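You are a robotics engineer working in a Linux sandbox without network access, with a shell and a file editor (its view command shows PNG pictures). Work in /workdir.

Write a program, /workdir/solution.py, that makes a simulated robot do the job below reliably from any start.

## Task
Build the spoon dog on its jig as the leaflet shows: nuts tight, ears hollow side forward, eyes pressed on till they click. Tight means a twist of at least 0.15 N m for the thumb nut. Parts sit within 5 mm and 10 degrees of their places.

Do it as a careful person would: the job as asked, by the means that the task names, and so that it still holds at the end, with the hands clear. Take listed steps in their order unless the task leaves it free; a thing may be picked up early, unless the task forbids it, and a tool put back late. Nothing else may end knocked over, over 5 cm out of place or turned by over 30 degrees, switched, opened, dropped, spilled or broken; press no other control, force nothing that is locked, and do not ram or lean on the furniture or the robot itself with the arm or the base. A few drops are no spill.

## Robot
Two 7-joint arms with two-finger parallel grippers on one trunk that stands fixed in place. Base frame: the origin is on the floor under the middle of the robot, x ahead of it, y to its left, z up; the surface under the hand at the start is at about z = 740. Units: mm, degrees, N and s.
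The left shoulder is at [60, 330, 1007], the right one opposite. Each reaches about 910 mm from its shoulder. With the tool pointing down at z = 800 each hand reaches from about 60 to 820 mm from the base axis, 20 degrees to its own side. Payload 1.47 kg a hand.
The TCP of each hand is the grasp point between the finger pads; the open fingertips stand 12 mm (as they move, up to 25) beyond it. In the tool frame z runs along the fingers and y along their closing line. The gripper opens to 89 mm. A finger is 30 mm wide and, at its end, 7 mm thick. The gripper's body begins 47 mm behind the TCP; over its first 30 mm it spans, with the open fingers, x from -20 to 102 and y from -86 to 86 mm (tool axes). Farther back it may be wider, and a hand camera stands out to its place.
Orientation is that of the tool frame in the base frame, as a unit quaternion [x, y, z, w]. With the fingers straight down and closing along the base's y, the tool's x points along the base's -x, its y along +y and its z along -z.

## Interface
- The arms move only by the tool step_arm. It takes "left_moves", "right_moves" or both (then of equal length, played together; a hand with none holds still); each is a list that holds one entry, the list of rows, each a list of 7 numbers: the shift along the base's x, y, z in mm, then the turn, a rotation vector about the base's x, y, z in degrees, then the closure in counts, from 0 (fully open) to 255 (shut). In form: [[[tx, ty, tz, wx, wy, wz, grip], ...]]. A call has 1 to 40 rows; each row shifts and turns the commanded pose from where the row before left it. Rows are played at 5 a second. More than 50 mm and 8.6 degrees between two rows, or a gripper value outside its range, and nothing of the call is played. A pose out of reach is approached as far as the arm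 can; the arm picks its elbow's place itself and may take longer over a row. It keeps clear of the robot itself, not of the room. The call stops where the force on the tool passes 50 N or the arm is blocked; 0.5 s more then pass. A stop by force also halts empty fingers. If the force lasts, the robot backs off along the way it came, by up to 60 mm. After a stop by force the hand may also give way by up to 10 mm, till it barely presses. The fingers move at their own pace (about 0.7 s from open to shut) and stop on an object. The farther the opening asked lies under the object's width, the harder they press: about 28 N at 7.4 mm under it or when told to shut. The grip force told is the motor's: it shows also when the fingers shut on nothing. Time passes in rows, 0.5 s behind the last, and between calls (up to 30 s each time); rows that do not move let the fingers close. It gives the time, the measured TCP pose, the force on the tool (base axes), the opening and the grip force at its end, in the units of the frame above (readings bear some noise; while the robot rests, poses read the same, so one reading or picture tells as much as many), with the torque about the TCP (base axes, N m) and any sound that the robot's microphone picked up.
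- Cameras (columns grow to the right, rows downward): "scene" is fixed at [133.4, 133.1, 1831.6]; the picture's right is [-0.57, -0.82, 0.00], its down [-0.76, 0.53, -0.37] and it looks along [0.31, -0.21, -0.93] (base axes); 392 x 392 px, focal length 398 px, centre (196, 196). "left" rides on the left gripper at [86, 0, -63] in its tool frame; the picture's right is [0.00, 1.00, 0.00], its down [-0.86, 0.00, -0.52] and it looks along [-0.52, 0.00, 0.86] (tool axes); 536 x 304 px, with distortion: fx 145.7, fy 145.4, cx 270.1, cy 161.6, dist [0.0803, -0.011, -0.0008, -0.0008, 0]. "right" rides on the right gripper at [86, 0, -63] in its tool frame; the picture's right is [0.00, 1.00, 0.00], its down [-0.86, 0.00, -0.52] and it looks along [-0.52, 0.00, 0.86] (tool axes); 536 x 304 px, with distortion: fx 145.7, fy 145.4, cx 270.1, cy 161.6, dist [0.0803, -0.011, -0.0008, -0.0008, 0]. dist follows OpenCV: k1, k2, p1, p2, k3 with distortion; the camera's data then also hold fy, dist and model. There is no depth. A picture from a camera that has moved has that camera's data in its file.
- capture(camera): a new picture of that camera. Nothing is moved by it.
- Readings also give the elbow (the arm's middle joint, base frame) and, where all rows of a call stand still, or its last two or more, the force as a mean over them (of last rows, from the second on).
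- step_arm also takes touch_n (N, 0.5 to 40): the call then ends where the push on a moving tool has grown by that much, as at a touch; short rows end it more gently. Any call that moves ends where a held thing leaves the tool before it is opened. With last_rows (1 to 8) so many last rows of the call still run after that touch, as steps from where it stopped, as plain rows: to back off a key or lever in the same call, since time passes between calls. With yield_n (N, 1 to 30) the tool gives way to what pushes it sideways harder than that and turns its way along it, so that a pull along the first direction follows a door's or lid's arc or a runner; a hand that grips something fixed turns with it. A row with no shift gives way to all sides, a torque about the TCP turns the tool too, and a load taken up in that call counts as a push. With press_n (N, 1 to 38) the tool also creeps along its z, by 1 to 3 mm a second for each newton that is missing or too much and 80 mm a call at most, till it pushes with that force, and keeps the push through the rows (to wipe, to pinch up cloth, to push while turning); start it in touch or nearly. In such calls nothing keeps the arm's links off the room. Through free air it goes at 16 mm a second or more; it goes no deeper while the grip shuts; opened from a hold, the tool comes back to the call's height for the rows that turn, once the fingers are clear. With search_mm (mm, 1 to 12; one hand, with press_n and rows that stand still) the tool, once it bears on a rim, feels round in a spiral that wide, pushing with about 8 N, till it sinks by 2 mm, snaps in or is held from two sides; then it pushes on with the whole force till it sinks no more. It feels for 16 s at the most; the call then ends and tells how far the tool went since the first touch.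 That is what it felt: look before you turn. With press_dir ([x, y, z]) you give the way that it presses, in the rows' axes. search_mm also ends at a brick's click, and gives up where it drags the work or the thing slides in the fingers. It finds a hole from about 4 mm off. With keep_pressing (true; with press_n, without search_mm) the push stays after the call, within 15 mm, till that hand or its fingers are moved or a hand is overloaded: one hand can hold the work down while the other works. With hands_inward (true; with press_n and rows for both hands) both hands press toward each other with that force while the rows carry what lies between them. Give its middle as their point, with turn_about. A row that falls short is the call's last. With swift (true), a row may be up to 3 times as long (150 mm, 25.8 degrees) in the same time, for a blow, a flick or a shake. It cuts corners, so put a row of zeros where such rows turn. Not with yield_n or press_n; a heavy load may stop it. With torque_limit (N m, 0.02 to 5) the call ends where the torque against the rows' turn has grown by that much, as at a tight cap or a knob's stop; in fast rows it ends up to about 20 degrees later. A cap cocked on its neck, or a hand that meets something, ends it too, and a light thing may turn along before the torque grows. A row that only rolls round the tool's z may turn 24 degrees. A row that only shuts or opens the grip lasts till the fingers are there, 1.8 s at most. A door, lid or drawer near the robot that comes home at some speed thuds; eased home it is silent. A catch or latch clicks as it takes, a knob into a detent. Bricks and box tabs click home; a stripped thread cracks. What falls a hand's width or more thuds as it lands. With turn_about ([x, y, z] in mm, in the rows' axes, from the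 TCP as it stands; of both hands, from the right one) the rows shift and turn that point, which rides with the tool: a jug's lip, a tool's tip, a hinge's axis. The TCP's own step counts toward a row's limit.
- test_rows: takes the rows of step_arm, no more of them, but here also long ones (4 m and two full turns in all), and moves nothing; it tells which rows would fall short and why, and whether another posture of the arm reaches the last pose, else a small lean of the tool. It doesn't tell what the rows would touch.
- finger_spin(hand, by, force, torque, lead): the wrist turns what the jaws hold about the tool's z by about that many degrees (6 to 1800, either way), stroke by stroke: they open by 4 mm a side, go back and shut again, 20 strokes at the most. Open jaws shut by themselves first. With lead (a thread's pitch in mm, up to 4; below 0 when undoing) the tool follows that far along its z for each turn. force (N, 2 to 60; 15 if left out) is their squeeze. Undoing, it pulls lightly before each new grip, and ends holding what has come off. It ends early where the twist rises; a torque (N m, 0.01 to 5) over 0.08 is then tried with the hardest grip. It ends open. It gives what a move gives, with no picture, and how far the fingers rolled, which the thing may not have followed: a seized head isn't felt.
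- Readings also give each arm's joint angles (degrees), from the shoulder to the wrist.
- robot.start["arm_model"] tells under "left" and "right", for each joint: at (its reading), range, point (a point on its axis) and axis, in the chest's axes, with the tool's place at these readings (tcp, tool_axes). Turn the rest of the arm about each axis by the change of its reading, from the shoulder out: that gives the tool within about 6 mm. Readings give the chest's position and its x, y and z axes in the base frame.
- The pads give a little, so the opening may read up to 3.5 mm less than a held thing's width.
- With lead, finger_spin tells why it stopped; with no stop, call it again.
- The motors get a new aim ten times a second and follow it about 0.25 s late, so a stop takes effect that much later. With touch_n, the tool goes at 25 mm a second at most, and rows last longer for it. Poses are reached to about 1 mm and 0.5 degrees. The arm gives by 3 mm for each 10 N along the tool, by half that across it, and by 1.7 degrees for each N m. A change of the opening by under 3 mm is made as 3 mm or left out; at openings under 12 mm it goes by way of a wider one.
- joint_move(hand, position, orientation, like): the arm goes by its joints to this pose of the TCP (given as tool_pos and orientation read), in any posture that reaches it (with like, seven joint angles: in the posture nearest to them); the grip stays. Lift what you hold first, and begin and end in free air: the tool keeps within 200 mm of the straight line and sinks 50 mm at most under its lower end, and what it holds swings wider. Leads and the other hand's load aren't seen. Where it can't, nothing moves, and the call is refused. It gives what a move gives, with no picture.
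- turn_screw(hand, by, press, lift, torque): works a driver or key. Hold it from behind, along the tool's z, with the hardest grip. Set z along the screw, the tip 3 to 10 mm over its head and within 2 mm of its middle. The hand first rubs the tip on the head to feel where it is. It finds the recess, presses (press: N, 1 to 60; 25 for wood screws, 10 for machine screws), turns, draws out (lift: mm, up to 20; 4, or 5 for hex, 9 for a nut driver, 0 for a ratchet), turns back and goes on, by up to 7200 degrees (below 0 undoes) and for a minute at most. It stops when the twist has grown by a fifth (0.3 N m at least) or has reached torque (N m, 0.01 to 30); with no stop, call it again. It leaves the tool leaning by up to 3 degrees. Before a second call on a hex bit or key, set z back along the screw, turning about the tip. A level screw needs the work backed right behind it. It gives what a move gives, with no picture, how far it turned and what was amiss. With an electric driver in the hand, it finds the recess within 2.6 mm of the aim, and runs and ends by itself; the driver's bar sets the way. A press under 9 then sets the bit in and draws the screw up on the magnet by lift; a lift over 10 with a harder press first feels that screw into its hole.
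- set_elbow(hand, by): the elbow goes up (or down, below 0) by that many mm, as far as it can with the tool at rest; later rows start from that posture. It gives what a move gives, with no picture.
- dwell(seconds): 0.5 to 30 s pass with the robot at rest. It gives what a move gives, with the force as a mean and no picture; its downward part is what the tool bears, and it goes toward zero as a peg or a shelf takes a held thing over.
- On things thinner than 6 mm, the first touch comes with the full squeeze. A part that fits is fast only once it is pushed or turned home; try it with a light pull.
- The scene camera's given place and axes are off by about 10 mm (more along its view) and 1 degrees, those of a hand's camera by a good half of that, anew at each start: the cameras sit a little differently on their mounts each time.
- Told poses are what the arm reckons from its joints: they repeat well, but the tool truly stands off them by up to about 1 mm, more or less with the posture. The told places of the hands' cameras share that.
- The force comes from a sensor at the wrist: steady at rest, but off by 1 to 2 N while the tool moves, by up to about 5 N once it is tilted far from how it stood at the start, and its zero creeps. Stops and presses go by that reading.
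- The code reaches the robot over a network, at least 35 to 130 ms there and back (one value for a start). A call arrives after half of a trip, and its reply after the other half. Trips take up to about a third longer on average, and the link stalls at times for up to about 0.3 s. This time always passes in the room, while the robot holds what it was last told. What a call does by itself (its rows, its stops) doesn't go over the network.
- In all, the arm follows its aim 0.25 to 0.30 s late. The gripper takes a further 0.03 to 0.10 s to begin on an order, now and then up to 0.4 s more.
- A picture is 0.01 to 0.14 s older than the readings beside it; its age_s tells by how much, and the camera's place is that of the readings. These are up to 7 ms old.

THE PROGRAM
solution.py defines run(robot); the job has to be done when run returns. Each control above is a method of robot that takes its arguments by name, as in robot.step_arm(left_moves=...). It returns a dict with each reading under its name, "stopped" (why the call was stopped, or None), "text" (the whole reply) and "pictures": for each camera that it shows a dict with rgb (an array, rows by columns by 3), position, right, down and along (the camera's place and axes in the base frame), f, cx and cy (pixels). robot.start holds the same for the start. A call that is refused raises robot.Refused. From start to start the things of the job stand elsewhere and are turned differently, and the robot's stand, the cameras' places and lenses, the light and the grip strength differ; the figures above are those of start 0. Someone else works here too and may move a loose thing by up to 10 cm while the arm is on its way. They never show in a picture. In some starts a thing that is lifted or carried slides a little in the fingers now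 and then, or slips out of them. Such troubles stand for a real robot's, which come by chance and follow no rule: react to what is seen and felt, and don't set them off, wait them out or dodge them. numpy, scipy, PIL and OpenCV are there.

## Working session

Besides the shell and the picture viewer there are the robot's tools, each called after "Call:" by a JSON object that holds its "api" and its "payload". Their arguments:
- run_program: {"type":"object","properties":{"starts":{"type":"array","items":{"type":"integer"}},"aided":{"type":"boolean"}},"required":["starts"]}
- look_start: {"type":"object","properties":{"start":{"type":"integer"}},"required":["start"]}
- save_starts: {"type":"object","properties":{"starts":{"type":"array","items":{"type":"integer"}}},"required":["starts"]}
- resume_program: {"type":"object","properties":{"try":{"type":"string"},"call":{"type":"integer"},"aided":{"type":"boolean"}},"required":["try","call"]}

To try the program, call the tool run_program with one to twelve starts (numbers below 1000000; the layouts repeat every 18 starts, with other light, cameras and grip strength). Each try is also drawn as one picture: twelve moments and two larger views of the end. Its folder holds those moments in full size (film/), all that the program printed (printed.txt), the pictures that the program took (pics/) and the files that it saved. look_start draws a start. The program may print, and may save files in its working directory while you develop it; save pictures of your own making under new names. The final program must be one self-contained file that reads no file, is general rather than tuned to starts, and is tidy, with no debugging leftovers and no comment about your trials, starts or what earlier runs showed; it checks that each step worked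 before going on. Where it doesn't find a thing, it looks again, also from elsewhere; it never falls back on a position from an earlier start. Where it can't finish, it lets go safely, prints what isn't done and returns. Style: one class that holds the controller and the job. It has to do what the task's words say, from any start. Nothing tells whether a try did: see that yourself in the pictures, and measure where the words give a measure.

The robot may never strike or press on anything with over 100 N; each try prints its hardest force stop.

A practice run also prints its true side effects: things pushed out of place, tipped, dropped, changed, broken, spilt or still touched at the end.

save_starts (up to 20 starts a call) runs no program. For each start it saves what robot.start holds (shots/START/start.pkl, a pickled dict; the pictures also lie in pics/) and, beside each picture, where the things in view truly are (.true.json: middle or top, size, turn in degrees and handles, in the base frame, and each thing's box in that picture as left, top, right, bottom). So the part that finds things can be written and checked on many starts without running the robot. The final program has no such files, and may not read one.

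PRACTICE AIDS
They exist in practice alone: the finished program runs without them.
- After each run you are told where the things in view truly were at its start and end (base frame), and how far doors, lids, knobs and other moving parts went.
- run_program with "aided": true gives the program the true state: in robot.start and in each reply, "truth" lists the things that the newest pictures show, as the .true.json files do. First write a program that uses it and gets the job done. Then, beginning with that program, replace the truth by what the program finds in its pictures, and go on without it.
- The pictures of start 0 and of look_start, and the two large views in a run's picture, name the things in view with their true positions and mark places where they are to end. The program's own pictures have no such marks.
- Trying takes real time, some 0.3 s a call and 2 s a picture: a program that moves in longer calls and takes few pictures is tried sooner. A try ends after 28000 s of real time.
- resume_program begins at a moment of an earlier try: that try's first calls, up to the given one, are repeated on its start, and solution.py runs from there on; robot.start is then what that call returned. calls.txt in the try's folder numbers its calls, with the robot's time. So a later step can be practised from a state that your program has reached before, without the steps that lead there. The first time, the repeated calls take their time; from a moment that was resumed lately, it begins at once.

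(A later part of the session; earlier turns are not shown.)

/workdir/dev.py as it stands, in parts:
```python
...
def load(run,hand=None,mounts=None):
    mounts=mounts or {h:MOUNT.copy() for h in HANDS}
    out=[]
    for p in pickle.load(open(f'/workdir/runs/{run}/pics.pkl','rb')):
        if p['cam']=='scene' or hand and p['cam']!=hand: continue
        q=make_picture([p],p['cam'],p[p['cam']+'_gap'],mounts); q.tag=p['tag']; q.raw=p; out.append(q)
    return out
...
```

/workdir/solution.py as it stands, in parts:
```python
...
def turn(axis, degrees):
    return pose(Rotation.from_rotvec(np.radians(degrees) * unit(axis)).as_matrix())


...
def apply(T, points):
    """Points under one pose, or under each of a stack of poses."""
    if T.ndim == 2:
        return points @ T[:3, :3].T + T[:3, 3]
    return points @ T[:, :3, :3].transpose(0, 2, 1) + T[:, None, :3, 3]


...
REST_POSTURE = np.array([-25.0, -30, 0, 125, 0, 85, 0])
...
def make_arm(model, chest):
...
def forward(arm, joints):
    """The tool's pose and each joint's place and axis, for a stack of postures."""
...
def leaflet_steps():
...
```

```bash
cd /workdir && sed -n 2399,2962p solution.py
```

```text
    # ------------------------------------------------------------ taking and leaving things

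    def side_views(self, hand, base, away):
        """Two tool poses beside the given one that show what is before the fingers from different sides."""
        offsets = np.array(list(itertools.product((-50, -25, 0), (-45, -25, 0, 25, 45), (0, 25, 55))), float)
        moves = offsets @ np.array([base[:3, 0], base[:3, 1], away])
        tools = np.array([shift(move * share) @ base for move in moves for share in (0.25, 0.5, 0.75, 1)] + [base])
        clear = self.tool_room(hand, tools)
        joints, awkward = inverse(self.arms[hand], np.concatenate([tools[3::4], [base]]))
        fine = (clear[:-1].reshape(-1, 4).min(1) > min(12, clear[-1] - 2)) & np.isfinite(awkward[:-1])
        fine &= np.abs(joints[:-1] - joints[-1]).max(1) < 60
        if not fine.any():
            return base, base
        return [tools[3::4][np.where(fine, offsets @ [-0.6, side, -0.4], -np.inf).argmax()] for side in (1, -1)]

    def come_up_to(self, hand, target, away, short):
        """Brings the tool to that many mm short of a pose, by way of places that show it from different sides.
        Returns the pictures from these places."""
        near, base = shift(away * short) @ target, shift(away * (short + 25)) @ target
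        if np.isinf(inverse(self.arms[hand], base[None])[1][0]):
            base = near
        first, second = self.side_views(hand, base, away)
        self.travel(hand, first, 2)
        pictures = [self.picture(hand)]
        for way in ((base, second), (base, near)):
            self.line(hand, *way, stride=20.0, rest=2)
            pictures.append(self.picture(hand))
        return pictures

    def beside(self, thing):
        """All else that may hide a thing from a camera, the fingers that hold something included."""
        fingers = [make_thing(make_kind("fingers", finger_mesh(self.gap(hand)), 9.0), self.tool(hand))
                   for hand in HANDS if self.held[hand]]
        return [each for each in self.things if each is not thing] + fingers

    def locate(self, pictures, thing, T):
        """The pose, near the given one, that a loose or held thing has in close pictures."""
        seen = make_thing(thing.kind, T)
        level = stands(seen) and not self.holder(thing)
        doubt = np.array([2.5, 2.5, 1.5, *((0.4, 0.4, 2.5) if level else (3, 3, 4))])
        if len(thing.likes) > 1 and not level:
            doubt[3:] = 8
        score = fit(pictures, seen, doubt, self.beside(thing), rounds=4)
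        if score < min(0.33, 0.6 * thing.score):
            raise Lost(thing, f"the {thing.name} isn't where it was")
        if len(thing.likes) > 1:
            lean = Rotation.align_vectors(seen.pose[:3, 2], T[:3, 2])[0].as_matrix()
            return pose(lean @ T[:3, :3], middle_of(seen)) @ shift(-thing.middle)
        return seen.pose

    def take(self, thing, way, T):
        """Closes a hand on a thing that has about that pose."""
        hand, giver, tip = way.hand, self.holder(thing), finger_tip(way.width)
        self.shape_hand(hand, opening(way.width))
        points = apply(inv(way.tool), thing.points)
        depth = tip - points[(np.abs(points[:, 0]) < 20) & (np.abs(points[:, 1]) < way.width / 2 + 12), 2].min()
        short = min(depth, 40) + 10
        T = self.locate(self.come_up_to(hand, T @ way.tool, -(T @ way.tool)[:3, 2], short), thing, T)
        target = over_floor(T @ way.tool, way.width, self.things) if way.low else T @ way.tool
        if not giver:
            thing.pose, near = T, around(self.obstacles(hand, thing), target[:3, 3])
            if self.room(target[None], opening(way.width), near)[0] < -1.5:
                raise Trouble(f"no room for the fingers at the {thing.name}")
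        self.line(hand, target @ shift(0, 0, 5 - short), stride=5.0)
        if way.low:
            self.feel(hand, target @ shift(0, 0, 5), 3.0, 1.5)
        else:
            self.feel(hand, target, 5.0, 4.0)
        if (inv(target) @ self.tool(hand))[2, 3] < -2.5:
            self.line(hand, self.tool(hand) @ shift(0, 0, -short))
            raise Lost(thing, f"the fingers met something at the {thing.name}")
        self.set_gap(hand, 0.0)
        least = way.width - 4.5 if len(thing.likes) > 1 and way.then != "put down" else 0.8
        if not least < self.gap(hand) < way.width + 3.2:
            self.let_go(hand, short, way.width)
            raise Lost(thing, f"the fingers didn't close on the {thing.name}")
        in_hand = inv(self.tool(hand)) @ T
        thing.in_hand = shift(0, -apply(in_hand, way.centre)[1], 0) @ in_hand
        width = thing.width if giver else None
        thing.width, thing.centre, thing.gap, thing.misses = way.width, way.centre, self.gap(hand), 0
        self.held[hand], thing.pose, thing.down = thing, self.tool(hand) @ thing.in_hand, -self.tool(hand)[2, :3]
        if giver:
            self.let_go(giver, 50, width)

    def let_go(self, hand, distance, width):
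        """Opens the fingers and draws them back."""
        self.held[hand] = None
        self.set_gap(hand, opening(width))
        backs = [self.tool(hand) @ shift(0, 0, -length) for length in (distance, distance / 2, 12)]
        reached = np.isfinite(inverse(self.arms[hand], np.array(backs), self.joints(hand))[1])
        self.line(hand, backs[reached.argmax() if reached.any() else -1], stride=8.0)

    def lift(self, hand):
        """Raises what a hand has just taken: straight out of a rest, else slantwise away from what is near it."""
        thing = self.held[hand]
        ways = [Z] + [unit(turn(Z, yaw)[:3, 0] + rise * Z) for rise in (1.2, 0.4) for yaw in range(0, 360, 45)]
        lengths = (8, 13, 18, 24, 30, 37, 45)[2 * thing.racked:]
        tools = np.array([shift(way * length) @ self.tool(hand) for way in ways for length in lengths])
        clear = self.tool_room(hand, tools).reshape(len(ways), -1).clip(None, 12)
        free = clear[0].min() > 6 and clear[0, 2:].min() > 10
        worth = clear.min(1) + 0.4 * clear[:, -1] + 2 * (np.arange(len(ways)) == 0)
        best = 0 if free or thing.racked else worth.argmax()
        thing.racked = False
        self.line(hand, shift(ways[best] * (18 if free else 45)) @ self.tool(hand), stride=6.0)

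    def watch(self, hand):
        """The other hand's pictures of what a hand holds, from sides square to its own camera's."""
        thing, pictures = self.held[hand], []
        points = apply(thing.in_hand, thinned(thing.points, thing.radius))
        sides_seen = [unit((self.tool(hand) @ MOUNT)[:3, 3] - middle_of(thing))]

        def dislike(tools, sides):
            eyes = (inv(self.tool(hand)) @ tools @ MOUNT)[:, None, None, :3, 3]
            sights = points[:, None] + unit(eyes - points[:, None]) * np.vstack([5, 12, 22, 35, 55, 80, 110])
            screened = hand_distance(sights.reshape(-1, 3), self.gap(hand)).reshape(sights.shape[:3]).min(2) < 0
            return 6 * screened.mean(1) + 5 * ((sides @ np.transpose(sides_seen)) ** 2).sum(1)

        self.shape_hand(other(hand), 60.0)
        for _ in range(2):
            with contextlib.suppress(Blocked):
                pictures.append(self.look_at(other(hand), middle_of(thing), 115 + 0.6 * thing.radius, dislike))
                sides_seen.append(unit(camera(pictures[-1])[:3, 3] - middle_of(thing)))
        self.park(other(hand))
        return pictures

    def measure_hold(self, hand, own, watched):
        """Fits the pose that a thing has in the hand, where it may have slid, to that hand's own pictures and the
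        other hand's; returns how far it was off."""
        thing, tool = self.held[hand], self.tool(hand)
        pictures = [Record(**{**vars(picture), "told": tool, "load": picture.load[:0]}) for picture in own] + watched
        axes, others = tool @ shift(apply(thing.in_hand, thing.centre)), self.beside(thing)

        def refit(T, doubt=(0.8, 0.5, 0.8, 1.5, 2, 1.5)):
            guess = make_thing(thing.kind, T)
            guess.score = fit(pictures, guess, np.array(doubt), others, axes, rounds=4)
            return guess

        seen = refit(thing.pose)
        for drop, swing in sorted(itertools.product((0, 7, 14, 21), (0, -10, 10, -20, 20, -30, 30)), key=norm):
            slide = shift(drop * thing.down) @ turn(Y, np.degrees(swing / max(thing.radius, 40)))
            guess = refit(axes @ slide @ inv(axes) @ thing.pose, (1.5, 0.6, 3, 2.5, 7 if thing.radius > 12 else 3, 4))
            if guess.score > max((1.3 if swing else 1.1) * seen.score, seen.score + max(guess.marks, 25) ** -0.5):
                seen = refit(guess.pose)
            if seen.score > 0.5 or not watched:
                break
        change = apart(thing.kind, seen.pose, thing.pose)
        if seen.score < 0.3:
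            thing.misses += 1
            raise Trouble(f"the {thing.name} can't be made out in the fingers")
        thing.pose, thing.in_hand = seen.pose, inv(tool) @ seen.pose
        thing.misses += 0.4 * (change > 3)
        return change

    def set_aside(self, hand, goal):
        """Sets what a hand holds down on the table, from a little above."""
        thing = self.held[hand]
        target = goal @ inv(thing.in_hand)
        self.line(hand, shift(0, 0, 12) @ target, stride=6.0)
        self.feel(hand, shift(0, 0, -4) @ target, 3.0, 1.5)
        self.let_go(hand, 40, thing.width)
        if thing.misses or not (stands(thing) and thing.pose[2, 2] > 0):
            self.look_closely(thing)

    def put_down(self, hand):
        """Feels what a hand holds down onto the table, however it may sit in the fingers."""
        thing = self.held[hand]
        self.park(other(hand))
        turns = np.array([facing((0, 0, 0), 0, lean) @ turn(Z, roll) for lean in (0, 25, 50)
                          for roll in range(0, 360, 90 if lean else 360)])
        riding = np.concatenate([apply(thing.in_hand, thing.points), hand_points(round(self.gap(hand)))])
        turns[:, 2, 3] = 30 - apply(turns, riding)[..., 2].min(1)
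        points = thinned(self.obstacles(hand, with_other=False), 8.0)
        for goals in self.places_aside(thing, turns @ thing.in_hand):
            tools = goals @ inv(thing.in_hand)
            cost = self.posture_cost(hand, tools, points)[0] + apply(goals, thing.middle[None])[:, 0, 2] / 6
            cost[(self.tool_room(hand, tools) < 10) | (self.tool_room(hand, shift(0, 0, -22) @ tools) < 5)] = np.inf
            if np.isfinite(cost).any():
                self.travel(hand, tools[cost.argmin()])
                self.feel(hand, shift(0, 0, -60) @ self.tool(hand), 3.0, 3.0)
                return self.let_go(hand, 60, thing.width + 15)
        raise Trouble(f"no room to put the {thing.name} down")

    def shake_out(self, hand):
        """Opens shut fingers low over the table: a small thing that has slipped may lie behind their pads."""
        self.held[hand] = thing = make_thing(EYE, self.tool(hand))
        thing.in_hand, thing.gap, thing.width = shift(0, 0, finger_tip(0) - 12), 0.0, 60.0
        with contextlib.suppress(Trouble):
            self.put_down(hand)
        self.held[hand] = None

    def nudge(self, way):
        """Pushes a thing along the floor with the shut fingers' tips."""
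        hand, thing = way.hand, way.thing
        self.shape_hand(hand, 0.0)
        seen = self.locate(self.come_up_to(hand, way.start, -way.start[:3, 2], 30), thing, thing.pose)
        start = shift(((apply(seen, thing.middle) - middle_of(thing)) * [1, 1, 0]).clip(-2, 2)) @ way.start
        self.line(hand, start @ shift(0, 0, -22), stride=5.0)
        if not self.feel(hand, start @ shift(0, 0, -4), 3.0, 3.0):
            met = self.feel(hand, shift(0, 0, -2.5) @ start, 3.0, 1.0)
            start = shift(0, 0, 1.5) @ self.tool(hand) if met else start
            self.line(hand, start, stride=1.0)
            self.feel(hand, shift(way.push) @ start, 4.0, 3.0)
            thing.pose = shift(self.tool(hand)[:3, 3] - start[:3, 3]) @ thing.pose
            self.feel(hand, start, 4.0, 4.0)
        self.line(hand, self.tool(hand) @ shift(0, 0, -45), stride=6.0)
        self.set_gap(hand, 6.0)
        raise Lost(thing, f"the {thing.name} had to be pushed from where it lay")

    def carry_out(self, way):
        """Does the next move of a plan: pushes its thing, takes it, sets it down or passes it on."""
        hand, thing = way.hand, way.thing
        if way.then == "nudge":
            self.park(other(hand))
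            return self.nudge(way)
        self.park(other(hand))
        if not self.held[hand]:
            self.take(thing, way, way.poses[0])
            thing.misses = MOST_MISSES * (way.then == "put down")
            return self.lift(hand)
        halt = way.meeting if way.then == "pass" else shift(0, 0, 30) @ way.poses[-1]
        self.travel(hand, halt @ inv(thing.in_hand), 2)
        if self.measure_hold(hand, [self.picture(hand)], self.watch(hand)) > 3:
            return
        if way.then == "pass":
            self.take(thing, way.taker, thing.pose)
        else:
            self.set_aside(hand, way.poses[-1])

    # ------------------------------------------------------------ mounting

    def align(self, pictures, support):
        """Fits the pose that a support has for the hand that took the pictures, and carries the dog along."""
        before, turns = support.pose, [1.0, 1.0, 3.0]
        if support.kind is not SKULL:
            support.pose = pose(self.jig.pose[:3, :3], middle_of(support)) @ shift(-support.middle)
            turns = [0.03, 0.03, 0.1]
        score = fit(pictures, support, np.array([1.8, 1.8, 1.2, *turns]),
                    [each for each in self.things if each not in self.held.values()], rounds=4)
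        change = shift(middle_of(support) - apply(before, support.middle))
        if score < 0.22:
            support.pose = before
            raise Trouble(f"the {support.name} isn't as it should be")
        for thing in self.things:
            if thing is not support and support.kind is not SKULL and (thing.placed or thing is self.jig):
                thing.pose = change @ thing.pose

    def agree_on(self, pictures, support):
        """Shifts pictures so that they show a support where it is known to be."""
        for picture in pictures:
            seen = make_thing(support.kind, support.pose)
            score = fit([picture], seen, np.array([1.2, 1.2, 1.2, 0.02, 0.02, 0.02]), self.beside(support))
            if score > 0.25:
                picture.told = shift(middle_of(support) - middle_of(seen)) @ picture.told
        return pictures

    def press(self, hand, force, rows=9, aside=(0, 0)):
        """Pushes down with that force, aslant by as much as the arm gives outward under it, and moves aside."""
        outward = unit((self.tool(hand)[:3, 3] - self.arms[hand].point[0]) * [1, 1, 0])
        self.play(hand, [[*np.divide(aside, 3), 0, 0, 0, 0, self.grip[hand]]] * 3 + self.still(hand, rows - 3),
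                  press_n=force, press_dir=unit(-Z - 0.26 * outward).tolist())
< truncated lines 261-288 >
...lls if it got there,
        or so near that it settles by itself."""
        near, deep = 4.5 if step.kind is TONGUE else 2.8, 5.5 if step.kind is TAIL else 2.8
        for force in (3, 4, 6, 8, 4, 6, 8):
            before = self.off_seat(hand, goal)[2]
            met = self.feel(hand, shift(0, 0, -before - deep - 1) @ self.tool(hand), force, 2.0 if before > 8 else 1.0)
            short = self.off_seat(hand, goal)[2]
            if not met or short < 1.5 or short < near and before - short < 0.4:
                break
            if force == 8:
                self.play(hand, self.still(hand, 3), press_n=7, search_mm=2, press_dir=[0, 0, -1])
                self.press(hand, 1, 6)
        return -deep < self.off_seat(hand, goal)[2] < near

    def start_thread(self, hand, hanging):
        """Turns a nut on its stud's tip and tells by a light pull whether the thread has caught: the pull is
        stopped, or the dog's weight is added to the force that the nut gave when it hung free."""
        tool, axis = self.tool(hand), shift(middle_of(self.held[hand]))
        turns = (25, 50, 75, 50, 25, 0) if self.joints(hand)[6] < -90 else (-25, -50, -75)
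        tools = [axis @ turn(Z, degrees) @ inv(axis) @ tool for degrees in turns]
        self.play(hand, rows_along([tool, *tools], self.grip[hand], 2.0) + self.still(hand))
        tool = self.tool(hand)
        stopped = self.feel(hand, shift(0, 0, 4.5) @ tool, 2.2, 1.0)
        self.play(hand, self.still(hand, 4))
        rise, pull = self.tool(hand)[2, 3] - tool[2, 3], hanging - self.force(hand)[2]
        if pull > 1.0:
            self.feel(hand, shift(0, 0, -1) @ tool, pull, 1.0)
        return pull > 1.0 or stopped and rise < 3

    def insert(self, hand, step, goal):
        """Puts the held part on its seat, or as far as it goes by hand, from just over it."""
        over = shift(0, 0, step.entry + 14) @ goal @ inv(self.held[hand].in_hand)
        try:
            self.line(hand, over, shift(0, 0, -10) @ over, stride=2.5, rest=4)
            hanging = self.force(hand)[2]
            if not self.find_way_in(hand, step, goal) or step.finish == "rest" and not self.lower(hand, step, goal):
                raise Trouble(f"the {step.name} stays {self.off_seat(hand, goal)[2]:.1f} mm off its seat")
            if step.finish == "screw" and not self.start_thread(hand, hanging):
                raise Trouble(f"the {step.name}'s thread hasn't caught")
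        except Trouble:
            self.line(hand, shift(0, 0, over[2, 3] - self.tool(hand)[2, 3]) @ self.tool(hand), stride=5.0)
            raise

    def tighten(self, hand):
        """Spins a nut down its stud and tells whether it got tight."""
        for _ in range(5):
            reply = self.call("finger_spin", hand=hand, by=1800, force=20, torque=NUT_TORQUE, lead=PITCH)
            self.grip[hand] = counts(self.gap(hand))
            if "torque asked for" in (reply["stopped"] or ""):
                return True
            if self.gap(hand) < 10:
                break
        return False

    def tighten_again(self, nut):
        """Goes back to a nut on its stud, spins it on and tells whether it got tight."""
        ways = [way for hand in HANDS for way in self.cheapest(hand, nut, False, nut.pose @ nut.likes, True)]
        if not ways:
            return False
        way = min(ways, key=lambda way: way.cost)
        target = way.poses[0] @ way.tool
        self.park(other(way.hand))
        self.shape_hand(way.hand, opening(way.width))
        pictures = self.come_up_to(way.hand, target, Z, 30)
        fits = [make_thing(NUT, shift(0, 0, rise) @ nut.pose) for rise in (0, 4, 8)]
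        seen = max(fits, key=lambda each: fit(pictures, each, np.array([2, 2, 2, 0.5, 0.5, 1]), self.beside(nut)))
        self.feel(way.hand, shift(middle_of(seen) - middle_of(nut)) @ target, 5.0, 3.0)
        self.set_gap(way.hand, 0.0)
        tight = self.tighten(way.hand)
        self.let_go(way.hand, 35, way.width)
        return tight

    def press_till_click(self, hand, forces):
        """Presses ever harder, and gives way to the sideways force, which would cock an eye on its pin."""
        start, zero, given = self.tool(hand)[2, 3], self.force(hand), np.zeros(2)
        for force in forces:
            if not self.clicked() and start - self.tool(hand)[2, 3] < 3:
                aside = 0.7 * (self.force(hand) - zero)[:2].clip(-4, 4)
                self.press(hand, force, aside=aside)
                given += aside
        self.press(hand, 5, 12, -given)

    def press_from_above(self, eye):
        """Presses an eye that sits on its pin home with the shut fingers' tips."""
        top = middle_of(eye) + (eye.middle[2] + finger_tip(0)) * Z
        tools, choices = np.array([facing(top, yaw) for yaw in range(0, 360, 15)]), []
        for hand in HANDS:
            points = self.obstacles(hand, eye, with_other=False)
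            awkward = self.posture_cost(hand, shift(0, 0, 25) @ tools, thinned(points, 12.0))[0]
            awkward -= self.room(tools, 0, around(points, top)).clip(None, 3)
            choices.append((awkward.min(), hand, tools[awkward.argmin()]))
        _, hand, target = min(choices, key=lambda choice: choice[0])
        self.park(other(hand))
        self.shape_hand(hand, 0.0)
        self.travel(hand, shift(0, 0, 25) @ target)
        self.line(hand, shift(0, 0, 8) @ target, stride=5.0)
        if self.feel(hand, shift(0, 0, -3) @ target, 3.0, 1.0):
            self.press_till_click(hand, (15, 22, 28, 33, 38, 38))
        self.line(hand, shift(0, 0, 30) @ target, stride=6.0)
        self.set_gap(hand, 20.0)

    def clicked(self):
        """Whether an eye was heard to click on, and not to pop off since."""
        heard = " ".join(self.sounds)
        return max(heard.rfind("snap"), heard.rfind("click")) > heard.rfind("pop")

    def mount(self, step, way):
        """Puts the part that a hand holds in its place, lets go and checks the result. Tells if it did: a part
        that has moved much in the fingers needs a new plan."""
        hand, thing, support = way.hand, way.thing, self.find(step.support)
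        self.park(other(hand))
        like = inv(support.pose @ step.seat) @ way.poses[-1]
        pictures = self.come_up_to(hand, way.poses[-1] @ inv(thing.in_hand), Z, step.entry + 20)
        self.align(pictures, support)
        change = self.measure_hold(hand, pictures, self.agree_on(self.watch(hand), support))
        self.sounds, goal = [], support.pose @ step.seat @ like
        if len(thing.likes) > 1:
            goal = goal @ turn(Z, heading(inv(goal) @ thing.pose) * goal[2, 2])
        if change > 8 or change > 2.5 and not self.cheapest(hand, thing, False, goal[None], step.finish == "screw"):
            return False
        self.insert(hand, step, goal)
        if step.finish == "click":
            self.press_till_click(hand, (12, 18, 23, 28))
        self.held[hand], thing.placed, step.thing = None, True, thing
        step.fast = self.tighten(hand) if step.finish == "screw" else step.finish == "rest" or self.clicked()
        thing.pose = support.pose @ step.seat
        self.let_go(hand, 35, thing.width)
        base, pictures = self.tool(hand), []
        for view in self.side_views(hand, base, Z):
            self.line(hand, base, view, rest=2)
            pictures.append(self.picture(hand))
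        self.check(step, pictures)
        return True

    def shown_in_place(self, step, pictures):
        """How well the pictures bear out that a step's part is on its seat."""
        seen, others = make_thing(step.kind, step.thing.pose), [each for each in self.things if each is not step.thing]
        pivot = shift(seen.pose[:3, 3] + Z * (POST_TOP + 10) * (step.seat[2, 3] < 0))
        score = fit(pictures, seen, np.array([1.0, 1.0, 2.0, 2.5, 2.5, 2.5]), others, pivot, rounds=4)
        return score

    def check(self, step, pictures):
        """Makes sure that a step's part is in its place and fast. One that isn't to be seen there is looked for;
        if it is nowhere else and was felt or heard to go home, it is taken to be hidden in its place."""
        thing = step.thing
        if self.shown_in_place(step, pictures) < 0.42 and self.shown_in_place(step, self.views_of(thing)) < 0.42:
            self.things.remove(thing)
            self.doubted.append(thing)
            try:
                self.recover(thing)
            finally:
                self.doubted.remove(thing)
                for found in self.loose(thing.kind):
                    if apart(thing.kind, found.pose, thing.pose) < 3.5:
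                        self.things.remove(found)
                if thing.kind in self.missing() and (step.fast or step.finish == "click"):
                    self.things.append(thing)
            if thing not in self.things:
                step.thing = None
                raise Trouble(f"the {step.name} has come off")
            print(f"The {step.name} can't be made out in its place.")
        if step.finish == "click" and not step.fast:
            self.press_from_above(thing)
            step.fast = self.clicked()
        if step.finish == "screw" and not step.fast:
            step.fast = self.tighten_again(thing)
        if not step.fast:
            if step.finish == "click":
                thing.pose, thing.placed, thing.racked, step.thing = shift(0, 0, 1.2) @ thing.pose, False, True, None
            raise Trouble(f"the {step.name} isn't fast")

    # ------------------------------------------------------------ the job

    def way_aside(self, thing):
        for rests in (usual_rests(thing), thing.rests):
            ways = list(itertools.islice(self.ways_aside(thing, rests), 3))
            if ways:
                return min(ways, key=lambda way: way.cost)
        raise Trouble(f"no way to set the {thing.name} aside")

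    def way_to_clear(self, step):
        """The next move in setting aside what a hand holds to no purpose, or what lies where the dog is to stand."""
        things = [thing for thing in self.held.values() if thing and thing.kind is not step.kind]
        if not any(self.held.values()) and step in self.steps[:5]:
            things = [thing for thing in self.loose(NUT) + self.loose(EYE) if on_slab(middle_of(thing), self.jig, -4)]
        for thing in things:
            with contextlib.suppress(Trouble):
                return self.way_aside(thing)
            ways = [] if self.holder(thing) else list(self.nudges(thing))
            if ways:
                return min(ways, key=lambda way: way.cost)
        return None

    def loose(self, kind):
        return [thing for thing in self.things if thing.kind is kind and not thing.placed]

    def recover(self, thing):
        """Looks for a thing that has gone from its place, and closely at all that turns up."""
        known = list(self.things)
        self.search([thing.kind], near=middle_of(thing))
        for found in [each for each in self.things if each not in known and each.grips and not each.racked]:
            self.look_closely(found)

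    def fell_in_place(self, step, thing):
        """Whether a part that was lost over its seat has come down on it, or a nut on the dog near it."""
        seat = make_thing(step.kind, self.find(step.support).pose @ step.seat)
        reach = 70 if step.kind is NUT else 35
        if thing.kind is not step.kind or norm((middle_of(seat) - middle_of(thing))[:2]) > reach:
            return False
        pictures, fits = self.views_of(seat), []
        for rise in (0, step.entry / 2, step.entry):
            fits.append(make_thing(step.kind, shift(0, 0, rise) @ seat.pose))
            fits[-1].score = fit(pictures, fits[-1], np.array([1.5, 1.5, 2, 4, 4, 6]), self.things, rounds=4)
        seen = max(fits, key=lambda each: each.score)
        if seen.score < 0.45 or (seen.pose - seat.pose)[2, 3] < -2.5:
            seen = perched_nut(pictures, middle_of(seat), self.things) if step.kind is NUT and pictures else None
            if not seen or seen.score < 0.36:
                return False
        seen.racked = True
        self.things.append(seen)
        if apart(step.kind, seen.pose, seat.pose) < (step.entry if step.finish == "screw" else 3):
            seen.pose, seen.placed, step.thing, step.fast = seat.pose, True, seen, step.finish == "rest"
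        return True

    def next_way(self, step):
        """The next move toward a step's end."""
        for hand, thing in self.held.items():
            if thing and thing.misses >= MOST_MISSES:
                self.put_down(hand)
                raise Lost(thing, f"the {thing.name} was put down")
        for thing in self.loose(step.kind) if not any(self.held.values()) else ():
            upside_down = thing.kind in (NUT, EYE) and thing.pose[2, 2] < 0.9
            if (thing.score < 0.55 or upside_down) and not (thing.racked or thing.examined):
                self.look_closely(thing)
        if not self.loose(step.kind):
            self.recover(make_thing(step.kind, self.jig.pose))
        things = [thing for thing in self.loose(step.kind) if self.holder(thing)] or self.loose(step.kind)
        if not things:
            raise Trouble(f"no {step.kind.name} is to be seen")
        return self.way_to_clear(step) or self.plan(sorted(things, key=lambda thing: -thing.pose[2, 2]), step)

    def do(self, step):
        """Does one step of the leaflet, with new tries after mishaps."""
        mishaps, lost = [], None
        for _ in range(60):
            way = None
            try:
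                if lost:
                    thing, lost = lost, None
                    if not self.fell_in_place(step, thing):
                        self.recover(thing)
                if step.thing:
                    return self.check(step, [])
                way = self.next_way(step)
                if way.then != "mount" or not self.holder(way.thing):
                    self.carry_out(way)
                elif self.mount(step, way):
                    return
            except Trouble as trouble:
                print(f"At the {step.name}: {trouble}.")
                mishaps.append(str(trouble))
                if isinstance(trouble, Lost) and not self.holder(trouble.thing):
                    lost = trouble.thing
                    self.things.remove(lost)
                for thing in filter(None, self.held.values()):
                    thing.misses += 1 if way else MOST_MISSES
                if way and ("slipped" not in mishaps[-1] or mishaps.count(mishaps[-1]) > 1):
                    self.shunned.append(way)
                if len(mishaps) > 16 or not way and mishaps.count(mishaps[-1]) > 2:
                    break
        raise Trouble(f"the {step.name} can't be mounted: {mishaps[-1] if mishaps else 'too many moves'}")

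    def prepare(self):
        pictures = self.find_the_jig()
        self.calibrate_cameras(pictures)
        self.search(self.missing(), pictures[6:])
```

```bash
cd /workdir && grep -n "NUT_TORQUE\|^PITCH\|MOST_MISSES =" solution.py | head -4; for s in 98 99 100 101 102 103 104 105 106 107 108 109; do echo -n "$s: "; grep "finger_spin" runs/048_start$s/calls.txt | sed -E 's/^[0-9]+ [0-9.]+ s finger_spin//' | cut -c1-70 | sort | uniq -c | tr '\n' ';'; echo; done; grep -h "finger_spin" -A1 runs/047_start9[0-3]/log.txt | cut -c1-330 | head -14
```

```text
1341:NUT_TORQUE, PITCH = 0.25, 1.0
1342:MOST_MISSES = 4  # after so many mishaps with one hold, the thing is put down as it is
2732:            reply = self.call("finger_spin", hand=hand, by=1800, force=20, torque=NUT_TORQUE, lead=PITCH)
98:       8 ;
99:       7 ;
100:       8 ;
101:       8 ;
102:       9 ;
103:       8 ;
104:       8 ;
105:       6 ;
106:       8 ;
107:       6 ;
108:       6 ;
109:       8 ;
[678 t1038 c144 p125] stopped finger_spin the twist at the wrist rose to the torque asked for
[678 t1038 c144 p125] spin 210.00 [520 53.2 897]
--
[741 t1258 c152 p135] stopped finger_spin the twist at the wrist rose to the torque asked for
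[741 t1258 c152 p135] spin 926.00 [520 -46.2 897]
--
[991 t1777 c200 p181] stopped finger_spin the twist at the wrist rose to the torque asked for
[991 t1777 c200 p181] spin 957.00 [520 107 934]
--
[636 t1136 c170 p138] stopped finger_spin the twist at the wrist rose to the torque asked for
[636 t1136 c170 p138] spin 21.00 [469 153 900]
--
[685 t1347 c179 p148] stopped finger_spin the twist at the wrist rose to the torque asked for
[685 t1347 c179 p148] spin 927.00 [470 53.0 903]
```

```bash
cd /workdir && sed -n 1517,1680p solution.py
```

```text
# ---------------------------------------------------------------- the controller and the job

class Trouble(Exception):
    """A step didn't go as planned."""


class Blocked(Trouble):
    """A hand can't get where it is to go."""


class Lost(Trouble):
    """A thing isn't where it was thought to be."""

    def __init__(self, thing, message):
        super().__init__(message)
        self.thing = thing


def facing(place, yaw=0.0, lean=0.0):
    """A tool pose with the fingers down, leaning that far away from the camera's side."""
    return shift(place) @ turn(Z, yaw) @ turn(Y, 180 - lean)


SLANTS = ((-0.7, 0.5, 1), (-0.2, -0.8, 1), (0.3, 0.3, 1))  # three sides from which to look at a thing


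def other(hand):
    return HANDS[hand == "left"]


def viewpoints(target, distance):
    """Tool poses whose cameras show a point from about that far, and how far each view is from the ideal."""
    attitudes = [(lean, 0) for lean in (0, -20, 20, -40, 40, -60, -80)] + list(itertools.product((25, 60), (90, -90)))
    tools = np.array([facing(target, yaw, lean) @ turn(Z, roll)
                      for yaw in range(0, 360, 20) for lean, roll in attitudes])
    tilts, farther = np.array(list(itertools.product((0, 14, 28), (1.0, 1.25, 1.6, 2.2)))).T
    backs = np.array([shift(-apply(MOUNT, turn(X, tilt)[:3, 2] * length))
                      for tilt, length in zip(tilts, distance * farther)])
    return (tools[:, None] @ backs).reshape(-1, 4, 4), np.tile((tilts / 30) ** 2 + 4 * (farther - 1), len(tools))


def from_side(wish, yaw=None):
    """A rating of views by how nearly they are from the wished direction, with the tool turned to that yaw."""
    def dislike(tools, sides):
        askew = 0 if yaw is None else angle(tools[:, :3, 0] * [1, 1, 0], facing((0, 0, 0), yaw)[:3, 0])
        return (angle(sides, wish) / 15) ** 2 + (askew / 40) ** 2
    return dislike


class SpoonDog:
    def __init__(self, robot):
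        self.robot = robot
        self.readings = dict(robot.start)
        self.arms = {hand: make_arm(robot.start["arm_model"][hand], robot.start["chest position"]) for hand in HANDS}
        self.mounts = {hand: MOUNT.copy() for hand in HANDS}
        self.grip = {hand: 0.0 for hand in HANDS}
        self.held = {hand: None for hand in HANDS}
        self.trail = {hand: [] for hand in HANDS}
        self.hampered = {hand: False for hand in HANDS}
        self.things = []
        self.steps = leaflet_steps()
        self.jig = None
        self.sounds = []
        self.doubted = []
        self.shunned = []
        self.searches = 0
        self.unexplored = TALLEST_PART

    # ------------------------------------------------------------ readings and single calls

    def tool(self, hand):
        rotation = Rotation.from_quat(self.readings[hand + "_orientation"]).as_matrix()
        return pose(rotation, self.readings[hand + "_tool_pos"])

    def joints(self, hand):
        """The arm's posture. Of the two sets of shoulder angles that give it, the one with less twist."""
        joints = np.array(self.readings[hand + "_joint angles"], float)
        if abs(joints[0]) + abs(joints[2]) > 180:
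            joints[:3] = joints[0] % 360 - 180, -joints[1], joints[2] % 360 - 180
        return joints

    def gap(self, hand):
        return float(self.readings[hand + "_finger_gap"])

    def force(self, hand):
        """The force on the tool, as a mean where the last call ended at rest."""
        return np.array(self.readings.get(hand + "_mean force", self.readings[hand + "_ft_force"]), float)

    def call(self, control, **arguments):
        try:
            reply = getattr(self.robot, control)(**arguments)
        except self.robot.Refused as refusal:
            raise Trouble(f"{control} was refused: {refusal}") from refusal
        if "left_tool_pos" in reply or "right_tool_pos" in reply:
            self.readings = {**{key: value for key, value in self.readings.items() if "mean" not in key}, **reply}
            for hand, thing in self.held.items():
                if thing:
                    thing.pose = self.tool(hand) @ thing.in_hand
        if reply.get("heard"):
            self.sounds.append(str(reply["heard"]))
        return reply

    def play(self, hand, rows, **options):
        """Plays rows with one hand and tells why they were stopped, if they were."""
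        for first in range(0, len(rows), 40):
            stopped = self.call("step_arm", **{hand + "_moves": [rows[first:first + 40]]}, **options)["stopped"]
            dropped = "left the tool" in (stopped or "")
            for holder, thing in self.held.items():
                if thing and (dropped or self.gap(holder) < thing.gap - max(0.8, 0.3 * thing.gap)):
                    self.check_hold(holder)
            if stopped:
                return stopped
        return None

    def check_hold(self, hand):
        """Tells, once the fingers have come to rest, what has become of a thing that has moved between them."""
        thing = self.held[hand]
        self.call("step_arm", **{hand + "_moves": [self.still(hand, 2)]})
        thing.gap = self.gap(hand)
        if thing.gap < 0.8:
            self.held[hand] = None
            raise Lost(thing, f"the {thing.name} slipped out of the fingers")
        thing.misses += MOST_MISSES
        raise Trouble(f"the {thing.name} has slid in the fingers")

    def still(self, hand, count=1):
        return [[0.0] * 6 + [self.grip[hand]]] * count

    def line(self, hand, *tools, stride=25.0, rest=1, **options):
        """Moves the tool straight through the poses."""
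        for way in (tools, tools[-1:]):
            rows = rows_along([self.tool(hand), *way], self.grip[hand], stride)
            stopped = self.play(hand, rows + self.still(hand, rest), **options)
            miss = inv(tools[-1]) @ self.tool(hand)
            if stopped or norm(miss[:3, 3]) > 25 or turned(miss) > 8:
                break
            if norm(miss[:3, 3]) < 2 + stride / 6 and turned(miss) < 3:
                return
        self.hampered[hand] = True
        raise Blocked(f"the {hand} hand didn't get where it was sent: {stopped or 'it fell short'}")

    def set_gap(self, hand, gap):
        if self.grip[hand] != counts(gap):
            self.grip[hand] = counts(gap)
            self.play(hand, self.still(hand))

    def picture(self, hand):
        """A picture from a hand's camera, of as many shots as its grain calls for."""
        shots = [self.call("capture", camera=hand)["pictures"][hand]]
        while len(shots) < min(4, (grain_of(shots[0]["rgb"]) / shots[0]["rgb"].mean() / 0.0165) ** 2):
            shots.append(self.call("capture", camera=hand)["pictures"][hand])
        picture = make_picture(shots, hand, round(self.gap(hand), 1), self.mounts)
        if self.held[hand]:
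            picture.load = apply(self.held[hand].in_hand, self.held[hand].mesh.faces)
        return picture

    def feel(self, hand, target, force, stride=2.0, **options):
        """Moves the tool slowly to a pose and tells whether it met something on the way."""
        rows = rows_along([self.tool(hand), target], self.grip[hand], stride) + self.still(hand)
        return bool(self.play(hand, rows, touch_n=force, **options))

    # ------------------------------------------------------------ keeping clear

    def above_floor(self, tools, points):
```

```bash
cd /workdir && cat > tmp/e2.py <<'EOF'
import pickle,glob,numpy as np,importlib.util
spec=importlib.util.spec_from_file_location('s','/workdir/solution.py'); s=importlib.util.module_from_spec(spec); spec.loader.exec_module(s)
st=pickle.load(open(sorted(glob.glob('shots/*/start.pkl'))[0],'rb'))
for h in s.HANDS:
    arm=s.make_arm(st['arm_model'][h],st['chest position'])
    T=s.forward(arm,s.REST_POSTURE[None])[0][0]
    print(h,np.round(T[:3,3]),np.round(T[:3,2],2))
for step in s.leaflet_steps():
    pass
# model seats, dog frame -> offsets of the middles in base axes
R=s.turn(s.Z,-90)
P={s.JIG:np.eye(4)} if hasattr(s,'JIG') else {}
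for step in s.leaflet_steps():
    T=P[step.support]@step.seat; P[step.kind]=T
    print(step.name.ljust(18),np.round(s.apply(R@T,step.kind.middle),1))
EOF
./py tmp/e2.py
```

```text
left [ 353.  466. 1088.] [-0.  0. -1.]
right [ 353. -466. 1088.] [ 0.  0. -1.]
spine              [ -0.    1.2 116.1]
right front leg    [21.7 30.9 51. ]
right hind leg     [ 21.7 -82.5  51. ]
left front leg     [-21.7  30.9  55. ]
left hind leg      [-21.7 -82.5  55. ]
shoulder spacer    [  0.    0.  112.8]
hip spacer         [   0.  -100.   112.8]
shoulder nut       [  0.    0.  124.8]
hip nut            [   0.  -100.   124.8]
tail               [   0.  -134.4  134.9]
tongue             [ -0.  108.  132.3]
skull              [ -0.   91.3 142. ]
neck nut           [ -0.   54.  153.3]
left eye           [ -8.4 101.5 150.4]
right eye          [  8.4 101.5 150.4]
left ear           [-15.3  78.1 168.8]
right ear          [ 15.3  78.1 168.8]
```

View /workdir/runs/048_start104/film.png

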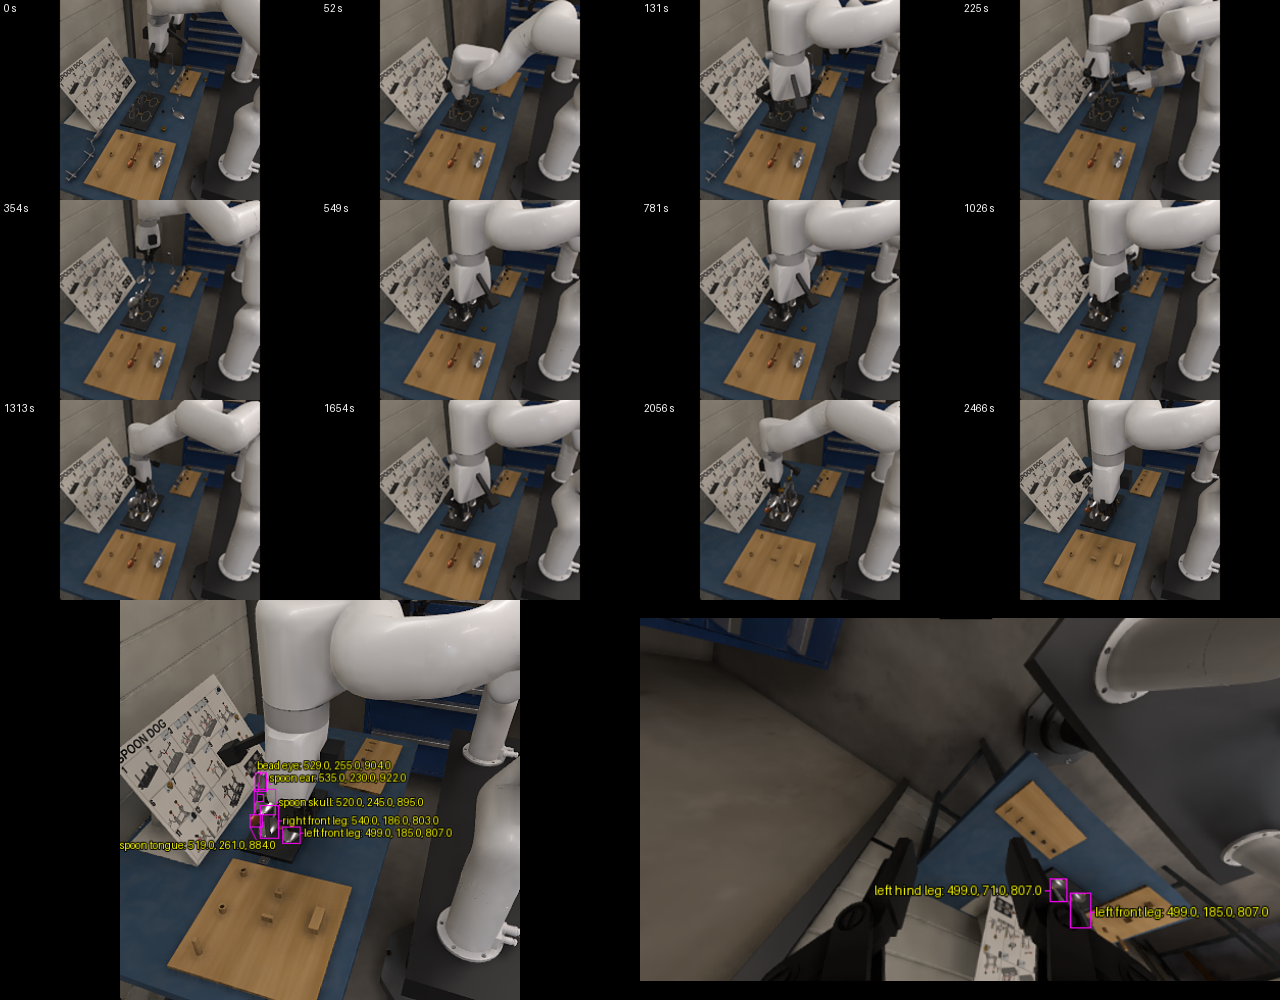

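```bash
cd /workdir; ./rs; cat solution.py
```

```text
import sys
sys.path.insert(0,'/workdir')
RESUME=None
def run(robot):
    from harness import Dev,guarded
    guarded(Dev(robot,RESUME),lambda d:d.build())
```

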